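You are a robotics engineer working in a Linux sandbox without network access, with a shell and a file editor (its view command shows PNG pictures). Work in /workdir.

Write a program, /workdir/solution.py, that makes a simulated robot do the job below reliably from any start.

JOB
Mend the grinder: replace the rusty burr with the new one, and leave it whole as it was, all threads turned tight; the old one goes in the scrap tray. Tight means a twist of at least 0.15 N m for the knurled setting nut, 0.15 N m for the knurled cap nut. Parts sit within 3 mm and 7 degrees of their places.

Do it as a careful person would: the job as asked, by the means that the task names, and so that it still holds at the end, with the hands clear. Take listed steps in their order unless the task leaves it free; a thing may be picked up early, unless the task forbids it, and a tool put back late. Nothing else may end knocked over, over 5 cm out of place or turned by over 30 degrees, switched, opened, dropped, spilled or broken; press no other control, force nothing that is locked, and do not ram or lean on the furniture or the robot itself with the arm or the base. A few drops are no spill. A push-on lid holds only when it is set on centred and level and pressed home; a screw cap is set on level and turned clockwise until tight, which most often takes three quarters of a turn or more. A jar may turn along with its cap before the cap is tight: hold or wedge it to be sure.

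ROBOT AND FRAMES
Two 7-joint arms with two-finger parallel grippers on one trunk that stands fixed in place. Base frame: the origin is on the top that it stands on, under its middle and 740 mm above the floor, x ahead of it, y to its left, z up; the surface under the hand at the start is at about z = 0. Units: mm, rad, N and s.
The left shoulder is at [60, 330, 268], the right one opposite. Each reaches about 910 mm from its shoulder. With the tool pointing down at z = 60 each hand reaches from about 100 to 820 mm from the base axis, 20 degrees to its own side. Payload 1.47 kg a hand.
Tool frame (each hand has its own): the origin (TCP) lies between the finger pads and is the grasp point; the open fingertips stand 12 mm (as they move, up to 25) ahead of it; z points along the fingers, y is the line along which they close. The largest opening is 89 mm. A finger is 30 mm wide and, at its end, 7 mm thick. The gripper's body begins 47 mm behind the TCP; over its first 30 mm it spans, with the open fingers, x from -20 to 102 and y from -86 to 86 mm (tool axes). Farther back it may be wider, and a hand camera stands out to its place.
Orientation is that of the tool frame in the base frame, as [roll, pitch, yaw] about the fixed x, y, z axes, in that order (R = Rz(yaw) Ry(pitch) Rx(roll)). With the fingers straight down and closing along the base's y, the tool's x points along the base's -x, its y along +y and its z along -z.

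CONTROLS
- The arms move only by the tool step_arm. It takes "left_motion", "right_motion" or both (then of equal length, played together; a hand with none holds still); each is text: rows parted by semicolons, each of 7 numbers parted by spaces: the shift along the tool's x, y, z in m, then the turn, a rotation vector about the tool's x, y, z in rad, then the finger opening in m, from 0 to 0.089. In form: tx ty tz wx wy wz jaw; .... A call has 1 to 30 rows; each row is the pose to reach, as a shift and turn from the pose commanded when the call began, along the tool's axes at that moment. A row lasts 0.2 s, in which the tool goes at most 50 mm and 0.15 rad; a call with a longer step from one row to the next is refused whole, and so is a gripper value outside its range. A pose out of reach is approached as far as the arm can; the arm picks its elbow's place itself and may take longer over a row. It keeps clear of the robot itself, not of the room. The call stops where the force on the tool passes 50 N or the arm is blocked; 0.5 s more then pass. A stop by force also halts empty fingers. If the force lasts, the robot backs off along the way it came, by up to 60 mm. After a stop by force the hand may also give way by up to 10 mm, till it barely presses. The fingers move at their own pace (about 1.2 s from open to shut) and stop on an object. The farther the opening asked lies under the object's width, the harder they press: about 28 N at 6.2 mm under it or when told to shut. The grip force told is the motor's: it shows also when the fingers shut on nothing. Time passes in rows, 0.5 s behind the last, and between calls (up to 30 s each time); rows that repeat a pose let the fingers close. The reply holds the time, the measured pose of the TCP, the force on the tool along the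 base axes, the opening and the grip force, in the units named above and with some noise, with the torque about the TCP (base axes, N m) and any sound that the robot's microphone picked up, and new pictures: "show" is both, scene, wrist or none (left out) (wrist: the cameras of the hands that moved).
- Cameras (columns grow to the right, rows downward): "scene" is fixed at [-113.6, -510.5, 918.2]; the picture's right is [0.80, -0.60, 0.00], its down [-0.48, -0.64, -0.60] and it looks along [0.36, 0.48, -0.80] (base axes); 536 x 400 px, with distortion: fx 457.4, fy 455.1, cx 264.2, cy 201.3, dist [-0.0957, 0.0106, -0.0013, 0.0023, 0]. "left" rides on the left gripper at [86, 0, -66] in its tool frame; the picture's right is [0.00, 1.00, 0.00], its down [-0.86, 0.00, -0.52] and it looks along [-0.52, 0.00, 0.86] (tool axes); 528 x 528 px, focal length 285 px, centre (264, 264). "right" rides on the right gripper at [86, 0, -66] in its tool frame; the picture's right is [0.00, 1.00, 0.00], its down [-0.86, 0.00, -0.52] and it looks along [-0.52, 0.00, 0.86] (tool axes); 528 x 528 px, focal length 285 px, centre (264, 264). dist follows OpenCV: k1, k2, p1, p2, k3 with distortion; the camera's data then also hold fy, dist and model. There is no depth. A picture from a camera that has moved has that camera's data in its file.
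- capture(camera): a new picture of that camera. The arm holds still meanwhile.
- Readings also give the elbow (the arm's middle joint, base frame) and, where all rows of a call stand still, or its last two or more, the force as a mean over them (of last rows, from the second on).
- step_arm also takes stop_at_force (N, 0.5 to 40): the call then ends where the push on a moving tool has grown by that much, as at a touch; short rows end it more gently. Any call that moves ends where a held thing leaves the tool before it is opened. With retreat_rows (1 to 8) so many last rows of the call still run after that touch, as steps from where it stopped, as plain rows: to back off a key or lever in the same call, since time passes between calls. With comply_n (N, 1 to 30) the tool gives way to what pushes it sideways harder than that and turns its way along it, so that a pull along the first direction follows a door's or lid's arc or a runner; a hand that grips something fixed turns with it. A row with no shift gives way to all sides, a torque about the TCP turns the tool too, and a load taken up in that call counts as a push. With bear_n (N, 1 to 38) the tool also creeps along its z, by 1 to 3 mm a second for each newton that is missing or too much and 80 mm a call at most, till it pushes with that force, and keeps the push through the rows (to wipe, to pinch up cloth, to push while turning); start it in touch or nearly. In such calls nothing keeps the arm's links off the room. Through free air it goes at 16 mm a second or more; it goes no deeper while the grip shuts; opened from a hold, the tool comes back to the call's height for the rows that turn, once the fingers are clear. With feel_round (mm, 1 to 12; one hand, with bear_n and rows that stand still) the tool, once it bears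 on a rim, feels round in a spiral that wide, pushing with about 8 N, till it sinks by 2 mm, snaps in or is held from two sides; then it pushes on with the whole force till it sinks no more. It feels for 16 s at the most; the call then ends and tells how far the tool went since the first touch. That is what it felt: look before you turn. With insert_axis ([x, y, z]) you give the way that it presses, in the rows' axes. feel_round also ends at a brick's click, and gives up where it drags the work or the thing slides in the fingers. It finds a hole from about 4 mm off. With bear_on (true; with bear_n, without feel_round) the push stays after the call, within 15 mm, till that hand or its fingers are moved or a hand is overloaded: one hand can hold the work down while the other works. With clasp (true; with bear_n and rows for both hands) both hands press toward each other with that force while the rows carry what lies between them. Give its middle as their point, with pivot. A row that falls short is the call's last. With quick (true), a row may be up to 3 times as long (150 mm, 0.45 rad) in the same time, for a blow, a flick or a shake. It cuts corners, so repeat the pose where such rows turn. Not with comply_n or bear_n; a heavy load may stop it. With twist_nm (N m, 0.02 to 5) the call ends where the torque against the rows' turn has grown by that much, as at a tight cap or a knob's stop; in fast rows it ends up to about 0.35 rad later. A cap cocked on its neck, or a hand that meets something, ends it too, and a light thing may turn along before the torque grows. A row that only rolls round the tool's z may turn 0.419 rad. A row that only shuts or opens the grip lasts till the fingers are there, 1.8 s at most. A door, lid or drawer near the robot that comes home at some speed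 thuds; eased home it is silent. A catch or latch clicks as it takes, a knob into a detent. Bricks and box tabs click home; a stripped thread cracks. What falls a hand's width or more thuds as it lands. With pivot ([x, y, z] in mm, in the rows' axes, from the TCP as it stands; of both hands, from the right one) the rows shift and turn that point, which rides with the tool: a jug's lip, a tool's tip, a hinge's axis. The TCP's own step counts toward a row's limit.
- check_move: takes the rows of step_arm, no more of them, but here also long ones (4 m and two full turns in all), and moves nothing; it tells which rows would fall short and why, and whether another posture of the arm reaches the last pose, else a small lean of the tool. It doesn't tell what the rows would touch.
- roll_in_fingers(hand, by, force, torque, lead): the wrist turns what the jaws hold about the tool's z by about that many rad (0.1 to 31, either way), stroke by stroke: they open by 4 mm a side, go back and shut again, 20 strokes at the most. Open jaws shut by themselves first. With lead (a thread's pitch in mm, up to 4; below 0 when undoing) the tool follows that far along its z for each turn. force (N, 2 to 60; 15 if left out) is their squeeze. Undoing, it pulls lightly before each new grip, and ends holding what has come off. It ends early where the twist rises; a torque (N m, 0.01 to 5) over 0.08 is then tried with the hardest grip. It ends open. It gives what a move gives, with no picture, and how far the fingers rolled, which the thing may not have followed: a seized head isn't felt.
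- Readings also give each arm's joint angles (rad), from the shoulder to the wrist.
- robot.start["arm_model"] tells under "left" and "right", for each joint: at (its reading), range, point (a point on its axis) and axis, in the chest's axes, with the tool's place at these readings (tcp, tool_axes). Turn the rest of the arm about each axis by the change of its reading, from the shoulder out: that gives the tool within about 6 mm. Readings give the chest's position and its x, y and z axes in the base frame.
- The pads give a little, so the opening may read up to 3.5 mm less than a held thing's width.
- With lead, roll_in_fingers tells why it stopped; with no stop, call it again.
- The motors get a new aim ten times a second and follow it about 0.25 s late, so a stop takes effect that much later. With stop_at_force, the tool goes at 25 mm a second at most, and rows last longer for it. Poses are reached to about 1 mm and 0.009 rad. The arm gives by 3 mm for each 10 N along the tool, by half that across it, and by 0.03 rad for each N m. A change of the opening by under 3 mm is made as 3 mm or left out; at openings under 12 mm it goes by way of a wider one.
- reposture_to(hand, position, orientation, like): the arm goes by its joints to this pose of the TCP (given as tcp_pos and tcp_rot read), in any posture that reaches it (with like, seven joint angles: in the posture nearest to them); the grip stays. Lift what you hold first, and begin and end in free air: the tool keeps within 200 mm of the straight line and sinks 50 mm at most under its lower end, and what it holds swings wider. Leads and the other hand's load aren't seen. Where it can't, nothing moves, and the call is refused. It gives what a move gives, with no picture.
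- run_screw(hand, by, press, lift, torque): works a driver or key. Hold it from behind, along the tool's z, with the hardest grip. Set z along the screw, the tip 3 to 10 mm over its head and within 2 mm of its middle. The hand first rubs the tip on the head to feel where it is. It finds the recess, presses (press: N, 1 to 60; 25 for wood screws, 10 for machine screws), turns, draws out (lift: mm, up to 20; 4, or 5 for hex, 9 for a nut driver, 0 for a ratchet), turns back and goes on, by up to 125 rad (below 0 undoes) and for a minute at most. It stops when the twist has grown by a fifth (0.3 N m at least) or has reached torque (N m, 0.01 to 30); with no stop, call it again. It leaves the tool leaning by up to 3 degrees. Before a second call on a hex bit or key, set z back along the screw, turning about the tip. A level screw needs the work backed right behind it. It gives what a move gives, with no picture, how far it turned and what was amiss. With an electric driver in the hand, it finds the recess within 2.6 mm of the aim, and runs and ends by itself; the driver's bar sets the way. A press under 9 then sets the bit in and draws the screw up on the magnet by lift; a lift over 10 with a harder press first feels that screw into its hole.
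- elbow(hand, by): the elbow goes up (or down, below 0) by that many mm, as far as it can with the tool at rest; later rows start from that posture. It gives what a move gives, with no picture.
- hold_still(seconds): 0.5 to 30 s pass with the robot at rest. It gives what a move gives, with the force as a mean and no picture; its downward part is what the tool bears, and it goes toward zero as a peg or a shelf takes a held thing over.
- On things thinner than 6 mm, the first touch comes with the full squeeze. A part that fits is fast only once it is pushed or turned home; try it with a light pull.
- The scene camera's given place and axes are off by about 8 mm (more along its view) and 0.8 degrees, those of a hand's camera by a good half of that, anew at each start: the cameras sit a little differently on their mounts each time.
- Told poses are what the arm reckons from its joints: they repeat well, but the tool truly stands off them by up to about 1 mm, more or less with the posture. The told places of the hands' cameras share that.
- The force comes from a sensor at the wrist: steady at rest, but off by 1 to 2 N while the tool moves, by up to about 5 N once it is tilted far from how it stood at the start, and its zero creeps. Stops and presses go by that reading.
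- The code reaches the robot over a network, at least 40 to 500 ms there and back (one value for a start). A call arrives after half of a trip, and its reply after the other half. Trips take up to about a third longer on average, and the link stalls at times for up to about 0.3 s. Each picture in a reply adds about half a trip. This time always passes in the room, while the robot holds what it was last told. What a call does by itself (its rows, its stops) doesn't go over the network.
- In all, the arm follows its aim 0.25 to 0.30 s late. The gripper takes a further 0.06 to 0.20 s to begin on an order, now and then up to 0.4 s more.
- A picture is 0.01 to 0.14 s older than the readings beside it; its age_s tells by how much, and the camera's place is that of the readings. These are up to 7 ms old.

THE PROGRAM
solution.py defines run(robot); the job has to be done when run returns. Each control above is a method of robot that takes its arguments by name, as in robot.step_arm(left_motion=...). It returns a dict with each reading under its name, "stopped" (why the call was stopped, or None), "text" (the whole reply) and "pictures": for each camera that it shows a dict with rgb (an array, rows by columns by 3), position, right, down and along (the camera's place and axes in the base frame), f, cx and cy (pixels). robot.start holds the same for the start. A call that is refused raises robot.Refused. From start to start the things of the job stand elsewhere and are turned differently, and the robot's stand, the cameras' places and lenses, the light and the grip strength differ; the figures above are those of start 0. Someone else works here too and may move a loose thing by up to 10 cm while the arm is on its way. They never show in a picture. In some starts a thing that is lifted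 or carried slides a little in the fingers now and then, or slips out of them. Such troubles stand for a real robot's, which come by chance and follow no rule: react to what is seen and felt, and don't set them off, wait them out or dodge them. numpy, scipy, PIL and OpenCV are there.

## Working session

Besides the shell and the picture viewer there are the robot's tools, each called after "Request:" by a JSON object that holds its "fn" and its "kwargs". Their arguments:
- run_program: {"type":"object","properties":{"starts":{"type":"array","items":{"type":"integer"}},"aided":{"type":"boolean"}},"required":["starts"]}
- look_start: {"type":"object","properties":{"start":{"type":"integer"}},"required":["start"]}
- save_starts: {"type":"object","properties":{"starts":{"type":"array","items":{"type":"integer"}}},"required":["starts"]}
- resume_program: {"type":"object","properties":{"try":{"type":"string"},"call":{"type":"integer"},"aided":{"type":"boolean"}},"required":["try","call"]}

Start 0 reads:
clock: 0.0
left_tcp_pos: [391.1, 21.9, 398.8]
left_tcp_rot: [3.14, 0.0, -3.14]
left_ft_force: [0.0, 0.0, 0.0]
left_torque: [0.0, 0.0, 0.0]
left_opening: 88.8
left_grip_force: 0.1
left_joint angles: [0.642, -0.061, 0.103, 1.618, 0.005, 1.585, -2.396]
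left_elbow: [84.1, 305.0, 564.2]
right_tcp_pos: [319.9, -335.1, 394.6]
right_tcp_rot: [3.14, 0.002, 3.14]
right_ft_force: [0.0, 0.0, 0.0]
right_torque: [0.0, 0.0, 0.0]
right_opening: 88.8
right_grip_force: 0.1
right_joint angles: [1.325, -1.066, -0.585, 2.1, -0.55, 1.963, -2.358]
right_elbow: [31.1, -565.1, 448.0]
chest position: [0.1, -0.1, 268.0]
chest axes: [[1.0, -0.0004, 0.0], [0.0004, 1.0, 0.0], [0.0, 0.0, 1.0]]
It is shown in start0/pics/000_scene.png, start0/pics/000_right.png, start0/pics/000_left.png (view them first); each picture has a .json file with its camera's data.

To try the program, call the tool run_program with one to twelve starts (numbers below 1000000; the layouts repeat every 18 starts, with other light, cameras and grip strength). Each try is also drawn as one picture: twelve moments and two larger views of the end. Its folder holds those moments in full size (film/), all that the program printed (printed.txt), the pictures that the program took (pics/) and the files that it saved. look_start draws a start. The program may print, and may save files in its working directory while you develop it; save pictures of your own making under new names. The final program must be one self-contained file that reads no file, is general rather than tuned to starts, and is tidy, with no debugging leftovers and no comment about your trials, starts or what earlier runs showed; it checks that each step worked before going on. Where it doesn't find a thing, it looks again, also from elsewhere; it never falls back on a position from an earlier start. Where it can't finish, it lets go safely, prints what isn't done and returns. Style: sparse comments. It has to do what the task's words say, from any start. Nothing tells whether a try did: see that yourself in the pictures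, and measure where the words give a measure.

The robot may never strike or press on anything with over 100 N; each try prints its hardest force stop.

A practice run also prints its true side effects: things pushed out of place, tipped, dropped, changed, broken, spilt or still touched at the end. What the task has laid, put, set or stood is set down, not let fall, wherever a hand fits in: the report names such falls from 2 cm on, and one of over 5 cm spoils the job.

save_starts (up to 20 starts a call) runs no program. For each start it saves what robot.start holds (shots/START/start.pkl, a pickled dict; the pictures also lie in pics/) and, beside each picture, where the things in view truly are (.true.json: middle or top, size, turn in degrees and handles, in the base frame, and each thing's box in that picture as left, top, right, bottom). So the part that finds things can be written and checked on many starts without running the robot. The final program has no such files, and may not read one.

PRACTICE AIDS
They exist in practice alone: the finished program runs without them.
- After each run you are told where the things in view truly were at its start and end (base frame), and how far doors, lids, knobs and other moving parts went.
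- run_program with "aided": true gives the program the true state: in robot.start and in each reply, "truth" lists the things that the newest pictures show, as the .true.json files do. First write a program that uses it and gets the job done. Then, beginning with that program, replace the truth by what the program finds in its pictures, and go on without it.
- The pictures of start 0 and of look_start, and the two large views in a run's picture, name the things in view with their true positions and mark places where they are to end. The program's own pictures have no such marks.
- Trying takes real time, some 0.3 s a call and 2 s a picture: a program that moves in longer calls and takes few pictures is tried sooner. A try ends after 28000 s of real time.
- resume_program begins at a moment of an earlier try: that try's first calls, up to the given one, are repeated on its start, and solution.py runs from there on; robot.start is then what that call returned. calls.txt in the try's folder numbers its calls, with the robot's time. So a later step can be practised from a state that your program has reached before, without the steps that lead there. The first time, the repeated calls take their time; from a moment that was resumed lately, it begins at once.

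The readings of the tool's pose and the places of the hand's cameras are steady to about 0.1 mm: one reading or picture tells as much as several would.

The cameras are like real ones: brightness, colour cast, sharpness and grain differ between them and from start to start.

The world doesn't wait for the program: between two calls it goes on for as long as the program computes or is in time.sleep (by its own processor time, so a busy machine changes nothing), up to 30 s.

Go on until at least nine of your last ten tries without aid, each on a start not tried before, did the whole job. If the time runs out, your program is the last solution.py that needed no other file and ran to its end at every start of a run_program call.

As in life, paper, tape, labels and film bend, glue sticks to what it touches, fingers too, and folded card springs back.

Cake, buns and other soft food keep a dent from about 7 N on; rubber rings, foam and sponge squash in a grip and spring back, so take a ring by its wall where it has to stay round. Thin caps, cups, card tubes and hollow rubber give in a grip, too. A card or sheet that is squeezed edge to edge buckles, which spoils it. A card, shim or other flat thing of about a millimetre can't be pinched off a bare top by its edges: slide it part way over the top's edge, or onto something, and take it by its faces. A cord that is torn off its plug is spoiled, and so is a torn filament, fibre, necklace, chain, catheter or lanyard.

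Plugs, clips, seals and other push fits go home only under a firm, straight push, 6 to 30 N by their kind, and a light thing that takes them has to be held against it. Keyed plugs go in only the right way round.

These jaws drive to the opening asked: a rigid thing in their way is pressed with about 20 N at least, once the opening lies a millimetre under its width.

```bash
cd /workdir; ls -laR . | head -50; cat start0/pics/*.json; nproc; free -g; python3 -c "import cv2, scipy, numpy; print(cv2.__version__, scipy.__version__, numpy.__version__)"; pip list 2>/dev/null
```

```text
.:
total 16
drwxr-xr-x  4 agent agent 4096 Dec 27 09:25 .
drwxr-xr-x 22 root  root  4096 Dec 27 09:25 ..
drwxr-xr-x  2 agent agent 4096 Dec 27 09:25 pics
drwxr-xr-x  3 agent agent 4096 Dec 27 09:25 start0

./pics:
total 8
drwxr-xr-x 2 agent agent 4096 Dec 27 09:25 .
drwxr-xr-x 4 agent agent 4096 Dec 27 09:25 ..

./start0:
total 12
drwxr-xr-x 3 agent agent 4096 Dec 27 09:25 .
drwxr-xr-x 4 agent agent 4096 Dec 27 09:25 ..
drwxr-xr-x 2 agent agent 4096 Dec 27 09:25 pics

./start0/pics:
total 1124
drwxr-xr-x 2 agent agent   4096 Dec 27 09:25 .
drwxr-xr-x 3 agent agent   4096 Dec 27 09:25 ..
-rw-r--r-- 1 agent agent    188 Jan  1  1970 000_left.json
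-rw-r--r-- 1 agent agent 353864 Jan  1  1970 000_left.png
-rw-r--r-- 1 agent agent    191 Jan  1  1970 000_right.json
-rw-r--r-- 1 agent agent 426224 Jan  1  1970 000_right.png
-rw-r--r-- 1 agent agent    275 Jan  1  1970 000_scene.json
-rw-r--r-- 1 agent agent 341383 Jan  1  1970 000_scene.png
{"position": [304.3, 21.0, 465.1], "right": [-0.0007, 1.0, 0.001], "down": [0.856, 0.0001, 0.5171], "along": [0.5171, 0.0012, -0.856], "f": 284.7, "cx": 264.0, "cy": 264.0, "age_s": 0.026}{"position": [233.4, -335.1, 460.6], "right": [0.0017, 1.0, 0.0026], "down": [0.8554, -0.0028, 0.518], "along": [0.518, 0.0014, -0.8554], "f": 284.7, "cx": 264.0, "cy": 264.0, "age_s": 0.027}{"position": [-113.6, -510.5, 918.2], "right": [0.8026, -0.5965, 0.0], "down": [-0.4776, -0.6426, -0.5991], "along": [0.3574, 0.4808, -0.8007], "f": 457.4, "cx": 264.2, "cy": 201.3, "fy": 455.1, "dist": [-0.0957, 0.0106, -0.0013, 0.0023, 0], "model": "radial", "age_s": 0.06}2
               total        used        free      shared  buff/cache   available
Mem:               3           0           3           0           0           3
Swap:              0           0           0
4.12.0 1.16.1 2.3.5
```

View /workdir/start0/pics/000_scene.png

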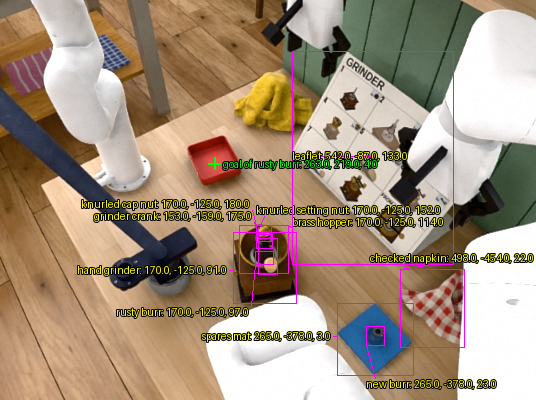

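View /workdir/start0/pics/000_right.png

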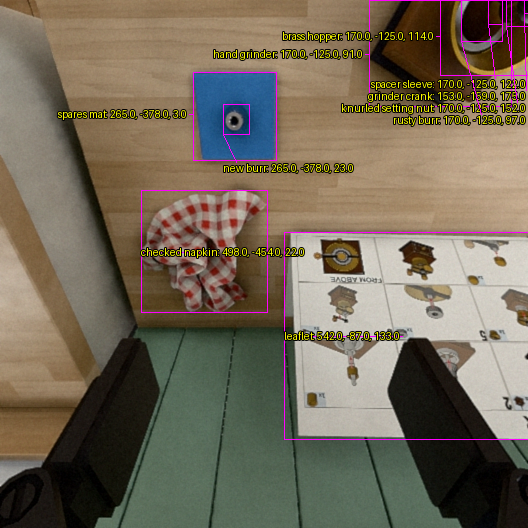

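View /workdir/start0/pics/000_left.png

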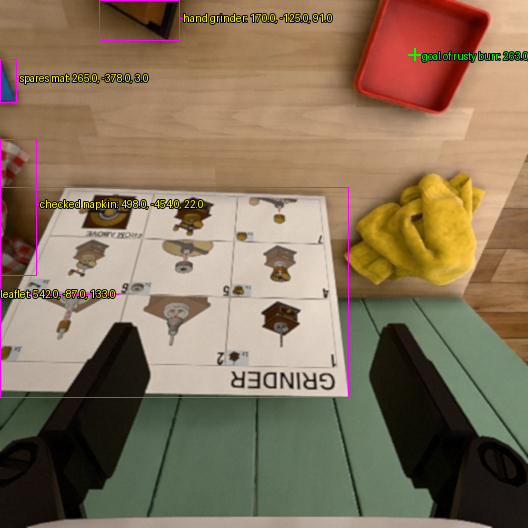

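Request:
{"fn": "save_starts", "kwargs": {"starts": [0,1,2,3,4,5,6,7,8,9,10,11,12,13,14,15,16,17]}}

```text
shots/0: start.pkl, pics/000_scene.true.json, pics/000_right.true.json, pics/000_left.true.json
shots/1: start.pkl, pics/000_scene.true.json, pics/000_right.true.json, pics/000_left.true.json
shots/2: start.pkl, pics/000_scene.true.json, pics/000_right.true.json, pics/000_left.true.json
shots/3: start.pkl, pics/000_scene.true.json, pics/000_right.true.json, pics/000_left.true.json
shots/4: start.pkl, pics/000_scene.true.json, pics/000_right.true.json, pics/000_left.true.json
shots/5: start.pkl, pics/000_scene.true.json, pics/000_right.true.json, pics/000_left.true.json
shots/6: start.pkl, pics/000_scene.true.json, pics/000_right.true.json, pics/000_left.true.json
shots/7: start.pkl, pics/000_scene.true.json, pics/000_right.true.json, pics/000_left.true.json
shots/8: start.pkl, pics/000_scene.true.json, pics/000_right.true.json, pics/000_left.true.json
shots/9: start.pkl, pics/000_scene.true.json, pics/000_right.true.json, pics/000_left.true.json
shots/10: start.pkl, pics/000_scene.true.json, pics/000_right.true.json, pics/000_left.true.json
shots/11: start.pkl, pics/000_scene.true.json, pics/000_right.true.json, pics/000_left.true.json
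shots/12: start.pkl, pics/000_scene.true.json, pics/000_right.true.json, pics/000_left.true.json
shots/13: start.pkl, pics/000_scene.true.json, pics/000_right.true.json, pics/000_left.true.json
shots/14: start.pkl, pics/000_scene.true.json, pics/000_right.true.json, pics/000_left.true.json
shots/15: start.pkl, pics/000_scene.true.json, pics/000_right.true.json, pics/000_left.true.json
shots/16: start.pkl, pics/000_scene.true.json, pics/000_right.true.json, pics/000_left.true.json
shots/17: start.pkl, pics/000_scene.true.json, pics/000_right.true.json, pics/000_left.true.json
```

```bash
cd /workdir; ls shots/0 shots/0/pics; cat shots/0/pics/000_scene.true.json; echo; cat shots/0/pics/000_right.true.json; python3 -c "
import pickle
d=pickle.load(open('shots/0/start.pkl','rb'))
for k,v in d.items():
    if k=='pictures':
        for c,p in v.items(): print(c,{a:(b if a!='rgb' else b.shape) for a,b in p.items()})
    else: print(k,v)
"
```

```text
shots/0:
pics
start.pkl

shots/0/pics:
000_left.json
000_left.png
000_left.true.json
000_right.json
000_right.png
000_right.true.json
000_scene.json
000_scene.png
000_scene.true.json
{"time_s": 0.0, "things": [{"name": "hand grinder", "centre": [170.0, -125.0, 91.0], "size": [120.0, 120.0, 181.0], "yaw": -117.0, "tilt": 0, "foot_top_z": [0.0, 181.0], "box": [233, 232, 296, 303]}, {"name": "new burr", "centre": [265.0, -378.0, 23.0], "size": [36.0, 36.0, 34.0], "yaw": -90.0, "tilt": 0, "foot_top_z": [6.0, 40.0], "box": [366, 326, 384, 345]}, {"name": "spacer sleeve", "centre": [170.0, -125.0, 122.0], "size": [19.0, 19.0, 16.0], "yaw": -117.0, "tilt": 0, "foot_top_z": [114.0, 130.0]}, {"name": "brass hopper", "centre": [170.0, -125.0, 114.0], "size": [100.0, 100.0, 67.0], "yaw": -117.0, "tilt": 0, "foot_top_z": [80.0, 147.0], "box":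 [239, 225, 288, 273]}, {"name": "grinder crank", "centre": [153.0, -159.0, 175.0], "size": [96.0, 24.0, 35.0], "yaw": -117.0, "tilt": 0, "foot_top_z": [158.0, 193.0], "box": [258, 238, 277, 274]}, {"name": "knurled setting nut", "centre": [170.0, -125.0, 152.0], "size": [32.0, 32.0, 11.0], "yaw": -117.0, "tilt": 0, "foot_top_z": [147.0, 158.0], "box": [256, 234, 272, 248]}, {"name": "knurled cap nut", "centre": [170.0, -125.0, 180.0], "size": [26.0, 26.0, 20.0], "yaw": -117.0, "tilt": 0, "foot_top_z": [170.0, 190.0], "box": [256, 225, 271, 241]}, {"name": "rusty burr", "centre": [170.0, -125.0, 97.0], "size": [36.0, 36.0, 34.0], "yaw": -117.0, "tilt": 0, "foot_top_z": [80.0, 114.0], "box": [255, 251, 273, 264]}, {"name": "mill scrap", "top": [263.0, 219.0, 4.0], "size": [124.0, 104.0], "yaw": -103.0}, {"name": "leaflet", "centre": [542.0, -87.0, 133.0], "size": [420.0, 193.0, 265.0], "yaw": -92.0, "tilt": 0, "foot_top_z": [0.0, 265.0], "box": [292, 51, 453, 264]}, {"name": "spares mat", "centre": [265.0, -378.0, 3.0], "size": [110.0, 110.0, 6.0], "yaw": -90.0, "tilt": 0, "foot_top_z": [0.0, 6.0], "box": [337, 303, 413, 375]}, {"name": "checked napkin", "centre": [498.0, -454.0, 22.0], "corners": [[517.0, -565.0, 1.0], [578.0, -382.0, 1.0], [391.0, -335.0, 1.0], [405.0, -520.0, 6.0]], "top_z": 73.0, "own_corners": [[586.0, -397.0, 1.0], [525.0, -505.0, 1.0], [519.0, -530.0, 1.0], [391.0, -335.0, 1.0]], "lies_open": 0.26, "box": [400, 269, 464, 347]}]}
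{"time_s": 0.0, "things": [{"name": "hand grinder", "centre": [170.0, -125.0, 91.0], "size": [120.0, 120.0, 181.0], "yaw": -117.0, "tilt": 0, "foot_top_z": [0.0, 181.0], "box": [369, 0, 511, 106]}, {"name": "new burr", "centre": [265.0, -378.0, 23.0], "size": [36.0, 36.0, 34.0], "yaw": -90.0, "tilt": 0, "foot_top_z": [6.0, 40.0], "box": [223, 104, 249, 134]}, {"name": "spacer sleeve", "centre": [170.0, -125.0, 122.0], "size": [19.0, 19.0, 16.0], "yaw": -117.0, "tilt": 0, "foot_top_z": [114.0, 130.0], "box": [488, 0, 502, 24]}, {"name": "brass hopper", "centre": [170.0, -125.0, 114.0], "size": [100.0, 100.0, 67.0], "yaw": -117.0, "tilt": 0, "foot_top_z": [80.0, 147.0], "box": [440, 0, 528, 75]}, {"name": "grinder crank", "centre": [153.0, -159.0, 175.0], "size": [96.0, 24.0, 35.0], "yaw": -117.0, "tilt": 0, "foot_top_z": [158.0, 193.0], "box": [524, 0, 528, 13]}, {"name": "knurled setting nut", "centre": [170.0, -125.0, 152.0], "size": [32.0, 32.0, 11.0], "yaw": -117.0, "tilt": 0, "foot_top_z": [147.0, 158.0], "box": [506, 0, 528, 26]}, {"name": "knurled cap nut", "centre": [170.0, -125.0, 180.0], "size": [26.0, 26.0, 20.0], "yaw": -117.0, "tilt": 0, "foot_top_z": [170.0, 190.0]}, {"name": "rusty burr", "centre": [170.0, -125.0, 97.0], "size": [36.0, 36.0, 34.0], "yaw": -117.0, "tilt": 0, "foot_top_z": [80.0, 114.0], "box": [461, 0, 502, 41]}, {"name": "mill scrap", "top": [263.0, 219.0, 4.0], "size": [124.0, 104.0], "yaw": -103.0}, {"name": "leaflet", "centre": [542.0, -87.0, 133.0], "size": [420.0, 193.0, 265.0], "yaw": -92.0, "tilt": 0, "foot_top_z": [0.0, 265.0], "box": [284, 232, 528, 439]}, {"name": "spares mat", "centre": [265.0, -378.0, 3.0], "size": [110.0, 110.0, 6.0], "yaw": -90.0, "tilt": 0, "foot_top_z": [0.0, 6.0], "box": [193, 72, 276, 160]}, {"name": "checked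 napkin", "centre": [498.0, -454.0, 22.0], "corners": [[517.0, -565.0, 1.0], [578.0, -382.0, 1.0], [391.0, -335.0, 1.0], [405.0, -520.0, 6.0]], "top_z": 73.0, "own_corners": [[586.0, -397.0, 1.0], [525.0, -505.0, 1.0], [519.0, -530.0, 1.0], [391.0, -335.0, 1.0]], "lies_open": 0.26, "box": [141, 190, 267, 312]}]}stopped None
text clock: 0.0
left_tcp_pos: [391.1, 21.9, 398.8]
left_tcp_rot: [3.14, 0.0, -3.14]
left_ft_force: [0.0, 0.0, 0.0]
left_torque: [0.0, 0.0, 0.0]
left_opening: 88.8
left_grip_force: 0.1
left_joint angles: [0.642, -0.061, 0.103, 1.618, 0.005, 1.585, -2.396]
left_elbow: [84.1, 305.0, 564.2]
right_tcp_pos: [319.9, -335.1, 394.6]
right_tcp_rot: [3.14, 0.002, 3.14]
right_ft_force: [0.0, 0.0, 0.0]
right_torque: [0.0, 0.0, 0.0]
right_opening: 88.8
right_grip_force: 0.1
right_joint angles: [1.325, -1.066, -0.585, 2.1, -0.55, 1.963, -2.358]
right_elbow: [31.1, -565.1, 448.0]
chest position: [0.1, -0.1, 268.0]
chest axes: [[1.0, -0.0004, 0.0], [0.0004, 1.0, 0.0], [0.0, 0.0, 1.0]]
clock 0.0
left_tcp_pos [391.1, 21.9, 398.8]
left_tcp_rot [3.14, 0.0, -3.14]
left_ft_force [0.0, 0.0, 0.0]
left_torque [0.0, 0.0, 0.0]
left_opening 88.8
left_grip_force 0.1
left_joint angles [0.642, -0.061, 0.103, 1.618, 0.005, 1.585, -2.396]
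left_elbow [84.1, 305.0, 564.2]
right_tcp_pos [319.9, -335.1, 394.6]
right_tcp_rot [3.14, 0.002, 3.14]
right_ft_force [0.0, 0.0, 0.0]
right_torque [0.0, 0.0, 0.0]
right_opening 88.8
right_grip_force 0.1
right_joint angles [1.325, -1.066, -0.585, 2.1, -0.55, 1.963, -2.358]
right_elbow [31.1, -565.1, 448.0]
chest position [0.1, -0.1, 268.0]
chest axes [[1.0, -0.0004, 0.0], [0.0004, 1.0, 0.0], [0.0, 0.0, 1.0]]
scene {'position': array([-113.6, -510.5,  918.2]), 'right': array([ 0.8026, -0.5965,  0.    ]), 'down': array([-0.4776, -0.6426, -0.5991]), 'along': array([ 0.3574,  0.4808, -0.8007]), 'f': 457.4, 'cx': 264.2, 'cy': 201.3, 'fy': 455.1, 'dist': array([-0.0957,  0.0106, -0.0013,  0.0023,  0.    ]), 'model': 'radial', 'age_s': 0.06, 'rgb': (400, 536, 3)}
right {'position': array([ 233.4, -335.1,  460.6]), 'right': array([0.0017, 1.    , 0.0026]), 'down': array([ 0.8554, -0.0028,  0.518 ]), 'along': array([ 0.518 ,  0.0014, -0.8554]), 'f': 284.7, 'cx': 264.0, 'cy': 264.0, 'age_s': 0.027, 'rgb': (528, 528, 3)}
left {'position': array([304.3,  21. , 465.1]), 'right': array([-7.e-04,  1.e+00,  1.e-03]), 'down': array([8.560e-01, 1.000e-04, 5.171e-01]), 'along': array([ 0.5171,  0.0012, -0.856 ]), 'f': 284.7, 'cx': 264.0, 'cy': 264.0, 'age_s': 0.026, 'rgb': (528, 528, 3)}
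arm_model {'left': {'at': [0.64193, -0.06056, 0.1028, 1.61757, 0.00506, 1.58424, -2.39564], 'range': [[-3.05433, 3.05433], [-2.02458, 2.05949], [-3.05433, 3.05433], [-0.05236, 3.15905], [-3.05433, 3.05433], [-1.65806, 3.10669], [-3.05433, 3.05433]], 'point': [[60.0, 330.0, 0.0], [60.0, 330.0, 0.0], [45.8, 340.6, 292.5], [84.3, 305.1, 295.7], [335.1, 73.4, 377.7], [335.1, 73.4, 377.7], [391.1, 22.0, 280.7]], 'axis': [[0.0, 0.0, -1.0], [0.5987, 0.801, 0.0], [0.0484, -0.0362, -0.9982], [0.6775, 0.7355, 0.0062], [-0.7353, 0.6776, -0.0133], [0.6776, 0.7354, 0.0011], [-0.0007, -0.0009, 1.0]], 'slides': [False, False, False, False, False, False, False], 'tcp': [391.2, 22.1, 130.9], 'tool_axes': [[-1.0, -0.0015, -0.0007], [-0.0015, 1.0, 0.0009], [0.0007, 0.0009, -1.0]]}, 'right': {'at': [1.32523, -1.06587, -0.58486, 2.09998, -0.55048, 1.96402, -2.35759], 'range': [[-3.05433, 3.05433], [-2.02458, 2.05949], [-3.05433, 3.05433], [-0.05236, 3.15905], [-3.05433, 3.05433], [-1.65806, 3.10669], [-3.05433, 3.05433]], 'point': [[60.0, -330.0, 0.0], [60.0, -330.0, 0.0], [-2.3, -578.8, 141.8], [30.9, -565.3, 180.1], [265.6, -389.2, 373.1], [265.6, -389.2, 373.1], [319.6, -335.4, 276.3]], 'axis': [[0.0, 0.0, 1.0], [-0.97, 0.2431, 0.0], [-0.2128, -0.849, 0.4837], [-0.7439, 0.4617, 0.4832], [0.6543, 0.6504, 0.3858], [-0.7052, 0.709, 0.0007], [0.0016, 0.0025, -1.0]], 'slides': [False, False, False, False, False, False, False], 'tcp': [319.8, -335.0, 126.5], 'tool_axes': [[-1.0, 0.0013, -0.0015], [0.0013, 1.0, 0.0025], [0.0016, 0.0025, -1.0]]}}
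```

```bash
cd /workdir; mkdir -p v; python3 -c "
import cv2, numpy as np
for k in range(2):
    ims=[cv2.imread(f'shots/{i}/pics/000_scene.png') for i in range(9*k,9*k+9)]
    for i,im in enumerate(ims): cv2.putText(im,str(9*k+i),(5,25),0,0.8,(0,255,255),2)
    print([im.shape for im in ims])
    cv2.imwrite(f'v/scenes{k}.png',np.vstack([np.hstack(ims[3*r:3*r+3]) for r in range(3)]))
"
```

```text
[(400, 536, 3), (400, 536, 3), (400, 536, 3), (400, 536, 3), (400, 536, 3), (400, 536, 3), (400, 536, 3), (400, 536, 3), (400, 536, 3)]
[(400, 536, 3), (400, 536, 3), (400, 536, 3), (400, 536, 3), (400, 536, 3), (400, 536, 3), (400, 536, 3), (400, 536, 3), (400, 536, 3)]
```

View /workdir/v/scenes0.png

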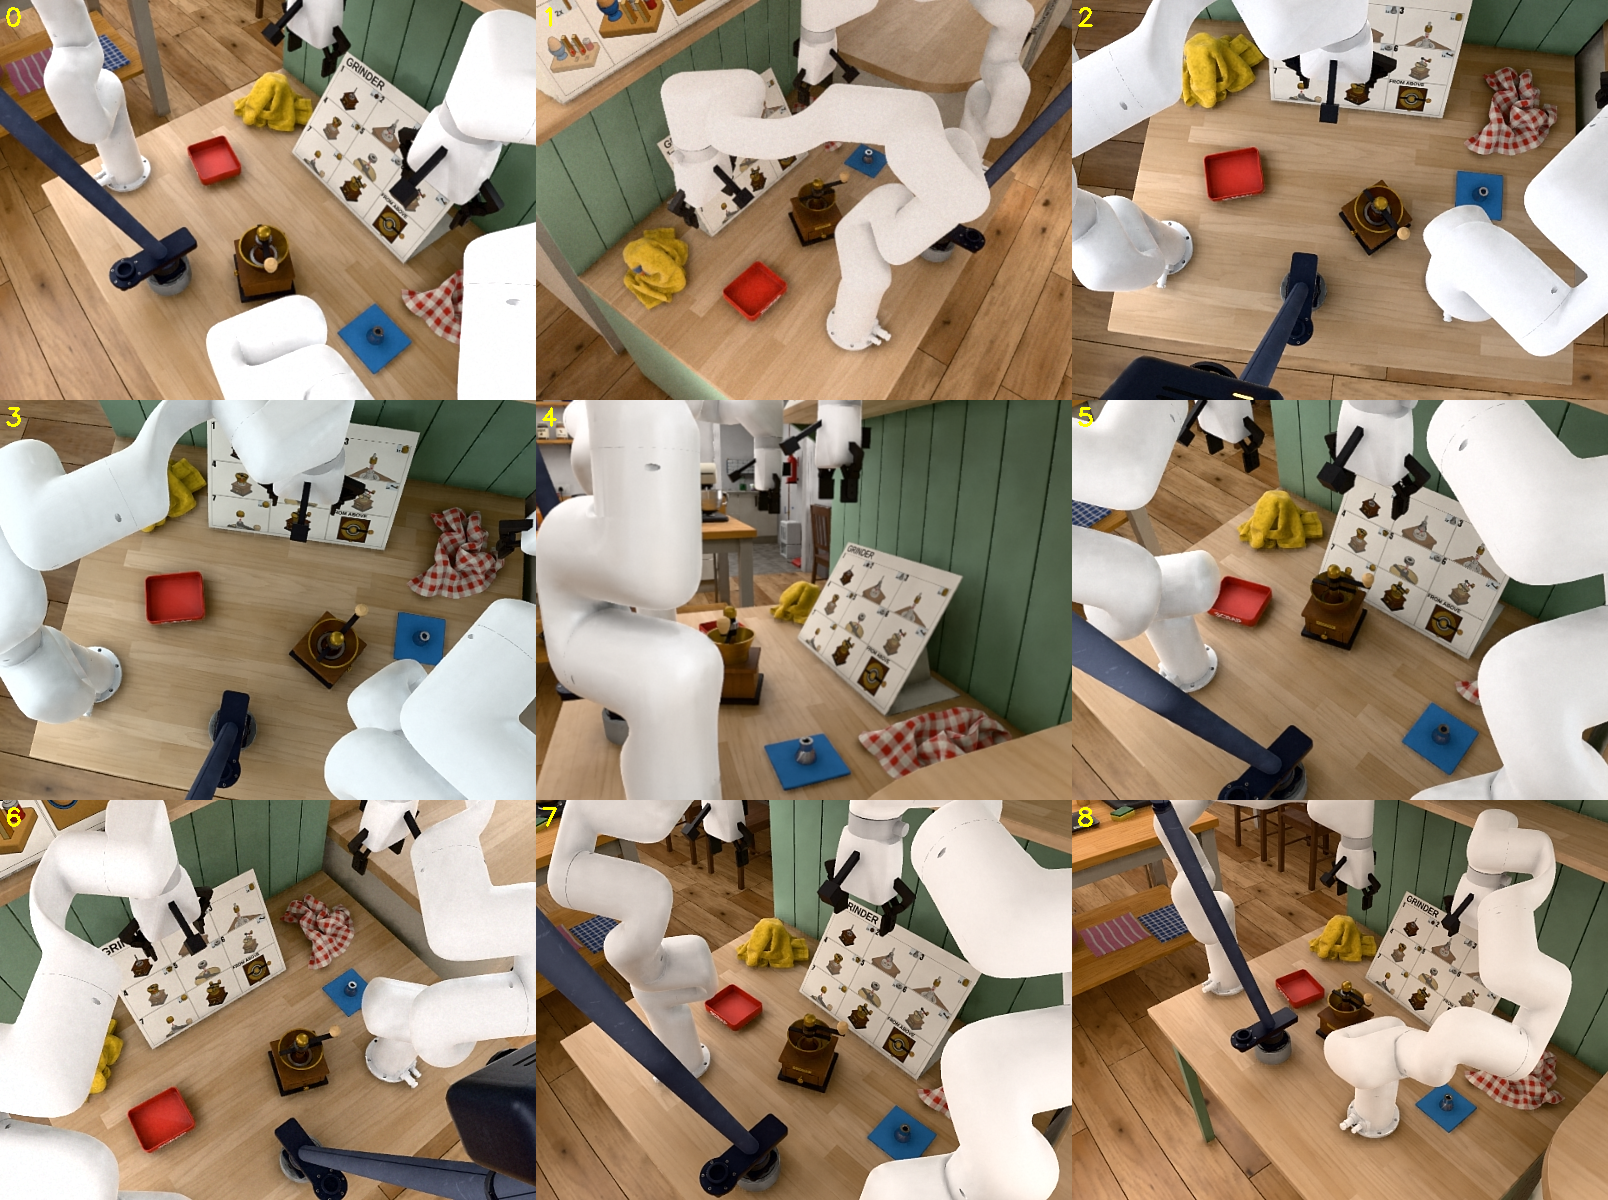

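View /workdir/v/scenes1.png

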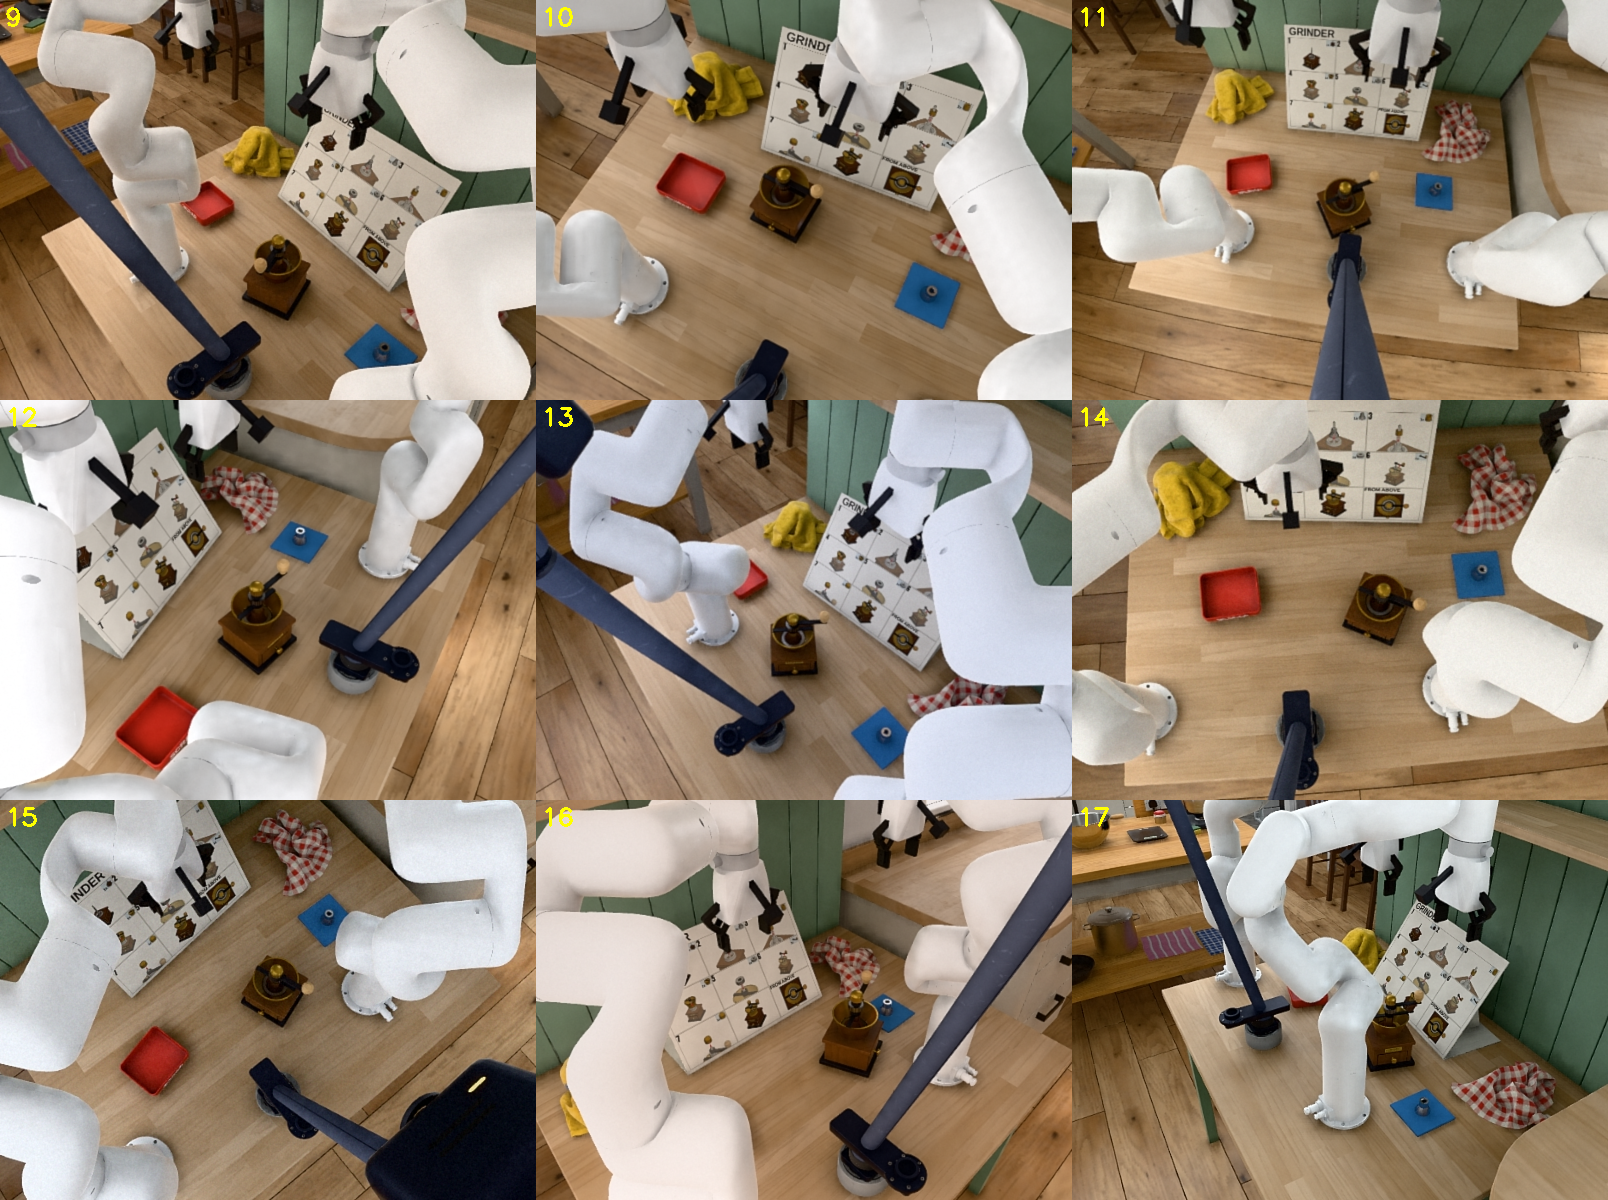

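```bash
cd /workdir; python3 -c "
import json,pickle
for i in range(18):
    T={}
    for c in ['scene','left','right']:
        for t in json.load(open(f'shots/{i}/pics/000_{c}.true.json'))['things']: T[t['name']]=t
    d=pickle.load(open(f'shots/{i}/start.pkl','rb'))
    print('==',i,d['left_tcp_pos'],d['right_tcp_pos'],d['scene']['position'], d['chest position'])
    for n,t in T.items():
        if i>2 and n not in ('hand grinder','new burr','grinder crank','mill scrap','leaflet','knurled cap nut'): 
            print('   ',n,t.get('centre'),t.get('size'),end=';');continue
        print('  ',n,t.get('centre',t.get('top')),t.get('size'),t.get('yaw'),t.get('foot_top_z'))
" | cut -c1-330 | head -150
```

```text
Traceback (most recent call last):
  File "<string>", line 8, in <module>
    print('==',i,d['left_tcp_pos'],d['right_tcp_pos'],d['scene']['position'], d['chest position'])
                                                      ~^^^^^^^^^
KeyError: 'scene'
```

```bash
cd /workdir; python3 -c "
import json,pickle
for i in range(18):
    T={}
    for c in ['scene','left','right']:
        for t in json.load(open(f'shots/{i}/pics/000_{c}.true.json'))['things']: T[t['name']]=t
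    d=pickle.load(open(f'shots/{i}/start.pkl','rb'))
    print('==',i,d['left_tcp_pos'],d['right_tcp_pos'],d['left_tcp_rot'],d['right_tcp_rot'],d['pictures']['scene']['position'], d['chest position'],d['pictures']['left']['f'],d['pictures']['right']['f'],d['pictures']['left']['rgb'].shape)
    s=''
    for n,t in T.items():
        if n in ('hand grinder','new burr','grinder crank','mill scrap','leaflet','spares mat'): 
            s+=' %s %s %s|'%(n[-7:],[int(x) for x in t.get('centre',t.get('top'))],int(t.get('yaw')))
    print(s)
    print('   ',[(n[:14],t.get('foot_top_z'),t.get('size')[0] if 'size' in t else '') for n,t in T.items() if n not in ('leaflet','spares mat','mill scrap','checked napkin')] if i<4 else [n for n in T if n not in ('hand grinder','new burr','grinder crank','mill scrap','leaflet','spares mat')])
"
```

```text
== 0 [391.1, 21.9, 398.8] [319.9, -335.1, 394.6] [3.14, 0.0, -3.14] [3.14, 0.002, 3.14] [-113.6 -510.5  918.2] [0.1, -0.1, 268.0] 284.7 284.7 (528, 528, 3)
 grinder [170, -125, 91] -117| ew burr [265, -378, 23] -90| r crank [153, -159, 175] -117| l scrap [263, 219, 4] -103| leaflet [542, -87, 133] -92| res mat [265, -378, 3] -90|
    [('hand grinder', [0.0, 181.0], 120.0), ('new burr', [6.0, 40.0], 36.0), ('spacer sleeve', [114.0, 130.0], 19.0), ('brass hopper', [80.0, 147.0], 100.0), ('grinder crank', [158.0, 193.0], 96.0), ('knurled settin', [147.0, 158.0], 32.0), ('knurled cap nu', [170.0, 190.0], 26.0), ('rusty burr', [80.0, 114.0], 36.0)]
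== 1 [345.7, 452.2, 386.2] [390.8, 26.9, 371.8] [3.142, -0.002, -3.142] [3.141, 0.0, 3.141] [-125.1  848.7 1107.7] [-0.0, -0.0, 267.9] 284.7 284.7 (528, 528, 3)
 grinder [305, 129, 91] -125| ew burr [315, -178, 23] -90| r crank [284, 98, 175] -125| l scrap [306, 396, 4] -97| leaflet [609, 352, 753] -90| res mat [315, -178, 3] -90|
    [('hand grinder', [0.0, 181.0], 120.0), ('new burr', [6.0, 40.0], 36.0), ('spacer sleeve', [114.0, 130.0], 19.0), ('brass hopper', [80.0, 147.0], 100.0), ('grinder crank', [158.0, 193.0], 96.0), ('knurled settin', [147.0, 158.0], 32.0), ('knurled cap nu', [170.0, 190.0], 26.0), ('rusty burr', [80.0, 114.0], 36.0), ('hand grinder d', None, ''), ('scrap tray', [0.0, 30.0], 130.0), ('yellow t-shirt', None, '')]
== 2 [318.1, -39.2, 405.3] [349.6, -523.7, 384.5] [3.142, 0.0, 3.14] [3.141, 0.0, -3.142] [ -44.3  -75.9 1116.3] [0.1, 0.0, 267.8] 284.7 284.7 (528, 528, 3)
 grinder [179, -140, 91] -138| ew burr [265, -378, 23] -90| r crank [151, -165, 175] -138| l scrap [248, 197, 4] -73| leaflet [545, -70, 133] -90| res mat [265, -378, 3] -90|
    [('hand grinder', [0.0, 181.0], 120.0), ('new burr', [6.0, 40.0], 36.0), ('spacer sleeve', [114.0, 130.0], 19.0), ('brass hopper', [80.0, 147.0], 100.0), ('grinder crank', [158.0, 193.0], 96.0), ('knurled settin', [147.0, 158.0], 32.0), ('knurled cap nu', [170.0, 190.0], 26.0), ('rusty burr', [80.0, 114.0], 36.0), ('hand grinder d', None, '')]
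== 3 [385.4, -70.4, 358.1] [329.1, -419.6, 424.6] [-3.142, 0.0, -3.141] [-3.138, 0.0, 3.14] [  27.4  -84.8 1080.9] [0.1, -0.1, 267.9] 284.7 284.7 (528, 528, 3)
 grinder [200, -173, 91] -32| ew burr [265, -378, 23] -90| r crank [231, -192, 175] -32| l scrap [263, 184, 4] -74| leaflet [553, -61, 133] -88| res mat [265, -378, 3] -90|
    [('hand grinder', [0.0, 181.0], 120.0), ('new burr', [6.0, 40.0], 36.0), ('spacer sleeve', [114.0, 130.0], 19.0), ('brass hopper', [80.0, 147.0], 100.0), ('grinder crank', [158.0, 193.0], 96.0), ('knurled settin', [147.0, 158.0], 32.0), ('knurled cap nu', [170.0, 190.0], 26.0), ('rusty burr', [80.0, 114.0], 36.0), ('hand grinder d', None, '')]
== 4 [369.2, 385.6, 356.0] [391.3, 12.5, 407.9] [3.141, 0.0, 3.141] [3.142, 0.0, 3.14] [  68.  -685.5  436.1] [-0.1, 0.1, 268.2] 284.7 284.7 (528, 528, 3)
 grinder [200, 82, 91] -110| ew burr [265, -178, 23] -90| r crank [187, 47, 175] -110| l scrap [237, 390, 4] -77| leaflet [559, 352, 753] -90|
    ['spacer sleeve', 'brass hopper', 'knurled setting nut', 'knurled cap nut', 'yellow t-shirt', 'scrap tray']
== 5 [302.2, 351.0, 400.7] [316.4, 51.5, 437.2] [3.14, 0.001, 3.14] [-3.141, 0.002, -3.141] [-163.6 -269.6  868.9] [0.1, 0.1, 268.1] 284.7 284.7 (528, 528, 3)
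 grinder [352, 159, 91] -72| ew burr [265, -178, 23] -90| r crank [364, 124, 175] -72| l scrap [256, 375, 4] -71| leaflet [548, 82, 133] -88|
    ['spacer sleeve', 'brass hopper', 'knurled setting nut', 'knurled cap nut', 'rusty burr', 'scrap tray', 'hand grinder drawer', 'yellow t-shirt']
== 6 [391.5, 5.9, 413.8] [321.4, -411.5, 424.1] [-3.141, 0.0, -3.142] [-3.141, 0.0, -3.141] [ -84.4  154.5 1036.2] [-0.1, 0.0, 268.0] 284.7 284.7 (528, 528, 3)
 grinder [178, -128, 91] -111| ew burr [265, -378, 23] -90| r crank [165, -163, 175] -111| l scrap [262, 208, 4] -95| leaflet [526, -76, 133] -92| res mat [265, -378, 3] -90|
    ['brass hopper', 'knurled setting nut', 'knurled cap nut', 'rusty burr', 'checked napkin']
== 7 [360.4, 449.4, 406.8] [318.7, 30.9, 445.5] [3.139, 0.0, -3.14] [3.141, 0.0, 3.142] [-175.  -299.2  838.5] [-0.2, -0.0, 267.9] 284.7 284.7 (528, 528, 3)
 grinder [261, 95, 91] -66| ew burr [265, -178, 23] -90| r crank [276, 61, 175] -66| l scrap [260, 378, 4] -88| leaflet [521, 82, 133] -94|
    ['spacer sleeve', 'brass hopper', 'knurled setting nut', 'knurled cap nut', 'rusty burr', 'yellow t-shirt', 'scrap tray', 'hand grinder drawer']
== 8 [318.2, 37.7, 343.1] [337.3, -316.5, 388.6] [3.141, 0.0, 3.141] [3.14, 0.002, 3.142] [-466.8 -784.2 1000.2] [-0.1, -0.0, 268.1] 284.7 284.7 (528, 528, 3)
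 grinder [194, -77, 91] -84| ew burr [215, -428, 23] -90| r crank [198, -115, 175] -84| l scrap [207, 147, 4] -98| leaflet [509, 102, 753] -90| res mat [215, -428, 3] -90|
    ['spacer sleeve', 'brass hopper', 'knurled setting nut', 'knurled cap nut', 'rusty burr', 'hand grinder drawer', 'scrap tray', 'yellow t-shirt', 'checked napkin']
== 9 [356.4, 532.4, 375.6] [315.0, 55.6, 419.2] [3.141, 0.0, -3.142] [3.142, 0.0, -3.141] [-185.4 -327.6  822.4] [0.0, 0.2, 268.0] 284.7 284.7 (528, 528, 3)
 grinder [215, 86, 91] -161| ew burr [265, -178, 23] -90| r crank [180, 73, 175] -161| l scrap [264, 429, 4] -91| leaflet [520, 109, 133] -95|
    ['spacer sleeve', 'brass hopper', 'knurled setting nut', 'knurled cap nut', 'rusty burr', 'yellow t-shirt', 'scrap tray']
== 10 [284.0, 270.3, 436.4] [391.3, 18.5, 403.8] [-3.141, -0.002, -3.14] [-3.142, 0.0, 3.142] [  -9.4  -82.1 1015.5] [-0.0, -0.2, 268.1] 284.7 284.7 (528, 528, 3)
 grinder [356, 129, 91] -93| ew burr [315, -228, 23] -90| r crank [354, 92, 175] -93| l scrap [315, 352, 4] -90| leaflet [580, 52, 133] -86|
    ['spacer sleeve', 'brass hopper', 'knurled setting nut', 'knurled cap nut', 'rusty burr', 'hand grinder drawer', 'scrap tray']
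== 11 [349.2, 304.4, 389.9] [317.7, -35.4, 367.8] [-3.14, 0.0, -3.14] [-3.14, 0.0, -3.142] [-100.5    8.2  772.7] [0.1, 0.0, 267.9] 284.7 284.7 (528, 528, 3)
 grinder [159, 29, 91] -59| ew burr [265, -228, 23] -90| r crank [178, -3, 175] -59| l scrap [236, 322, 4] -73| leaflet [524, 38, 133] -88| res mat [265, -228, 3] -90|
    ['brass hopper', 'knurled setting nut', 'knurled cap nut', 'rusty burr', 'hand grinder drawer', 'scrap tray', 'yellow t-shirt']
== 12 [302.3, 249.0, 445.7] [319.9, -27.0, 385.2] [-3.141, 0.0, -3.141] [-3.14, 0.0, 3.138] [-95.3 521.1 872.4] [0.1, -0.2, 267.8] 284.7 284.7 (528, 528, 3)
 grinder [204, 32, 91] -103| ew burr [265, -278, 23] -90| r crank [195, -5, 175] -103| l scrap [257, 296, 4] -95| leaflet [531, 9, 133] -86|
    ['spacer sleeve', 'brass hopper', 'knurled setting nut', 'knurled cap nut', 'rusty burr', 'hand grinder drawer', 'scrap tray']
== 13 [258.2, 384.3, 447.7] [320.2, 15.0, 437.7] [3.142, 0.0, 3.142] [-3.141, 0.0, 3.142] [-111.8 -281.1  931. ] [0.0, -0.0, 268.0] 284.7 284.7 (528, 528, 3)
 grinder [177, 126, 91] -34| ew burr [215, -178, 23] -90| r crank [208, 105, 175] -34| l scrap [210, 431, 4] -87| leaflet [471, 110, 133] -80|
    ['spacer sleeve', 'brass hopper', 'knurled setting nut', 'knurled cap nut', 'rusty burr', 'scrap tray', 'hand grinder drawer']
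== 14 [390.3, -31.3, 320.0] [404.5, -493.6, 400.8] [3.141, 0.0, 3.142] [3.142, 0.0, -3.141] [  -9.4  -76.5 1068.9] [0.2, 0.0, 268.1] 284.7 284.7 (528, 528, 3)
 grinder [243, -184, 91] -117| ew burr [315, -428, 23] -90| r crank [226, -218, 175] -117| l scrap [309, 141, 4] -86| leaflet [571, -115, 133] -96| res mat [315, -428, 3] -90|
    ['spacer sleeve', 'brass hopper', 'knurled setting nut', 'knurled cap nut', 'rusty burr', 'hand grinder drawer', 'scrap tray', 'checked napkin', 'yellow t-shirt']
== 15 [386.3, -64.5, 319.4] [356.2, -461.6, 393.6] [3.141, -0.002, -3.14] [3.14, -0.002, -3.141] [ -30.7   76.3 1056.8] [-0.1, 0.1, 268.0] 284.7 284.7 (528, 528, 3)
 grinder [191, -144, 91] -160| ew burr [265, -378, 23] -90| r crank [156, -157, 175] -160| l scrap [236, 175, 4] -76| leaflet [526, -62, 133] -82| res mat [265, -378, 3] -90|
    ['brass hopper', 'knurled setting nut', 'knurled cap nut', 'rusty burr', 'hand grinder drawer', 'checked napkin', 'scrap tray']
== 16 [388.2, -49.1, 320.2] [323.6, -423.7, 398.3] [3.142, 0.0, 3.14] [3.142, -0.002, 3.14] [-258.6  378.7  796.6] [-0.1, 0.0, 268.0] 284.7 284.7 (528, 528, 3)
 grinder [225, -205, 91] -65| ew burr [265, -378, 23] -90| r crank [241, -239, 175] -65| l scrap [245, 178, 4] -105| leaflet [521, -92, 133] -90| res mat [265, -378, 3] -90|
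    ['spacer sleeve', 'brass hopper', 'knurled setting nut', 'knurled cap nut', 'rusty burr', 'hand grinder drawer', 'scrap tray', 'checked napkin']
== 17 [316.3, -45.5, 405.9] [299.2, -352.7, 429.3] [-3.141, 0.0, 3.138] [-3.141, 0.002, 3.139] [-345.1 -993.8  862.5] [-0.0, 0.1, 268.1] 284.7 284.7 (528, 528, 3)
 grinder [256, -217, 91] -17| ew burr [215, -428, 23] -90| r crank [291, -228, 175] -17| l scrap [199, 133, 4] -106| leaflet [490, -109, 133] -95| res mat [215, -428, 3] -90|
    ['spacer sleeve', 'brass hopper', 'knurled setting nut', 'knurled cap nut', 'rusty burr', 'hand grinder drawer']
```

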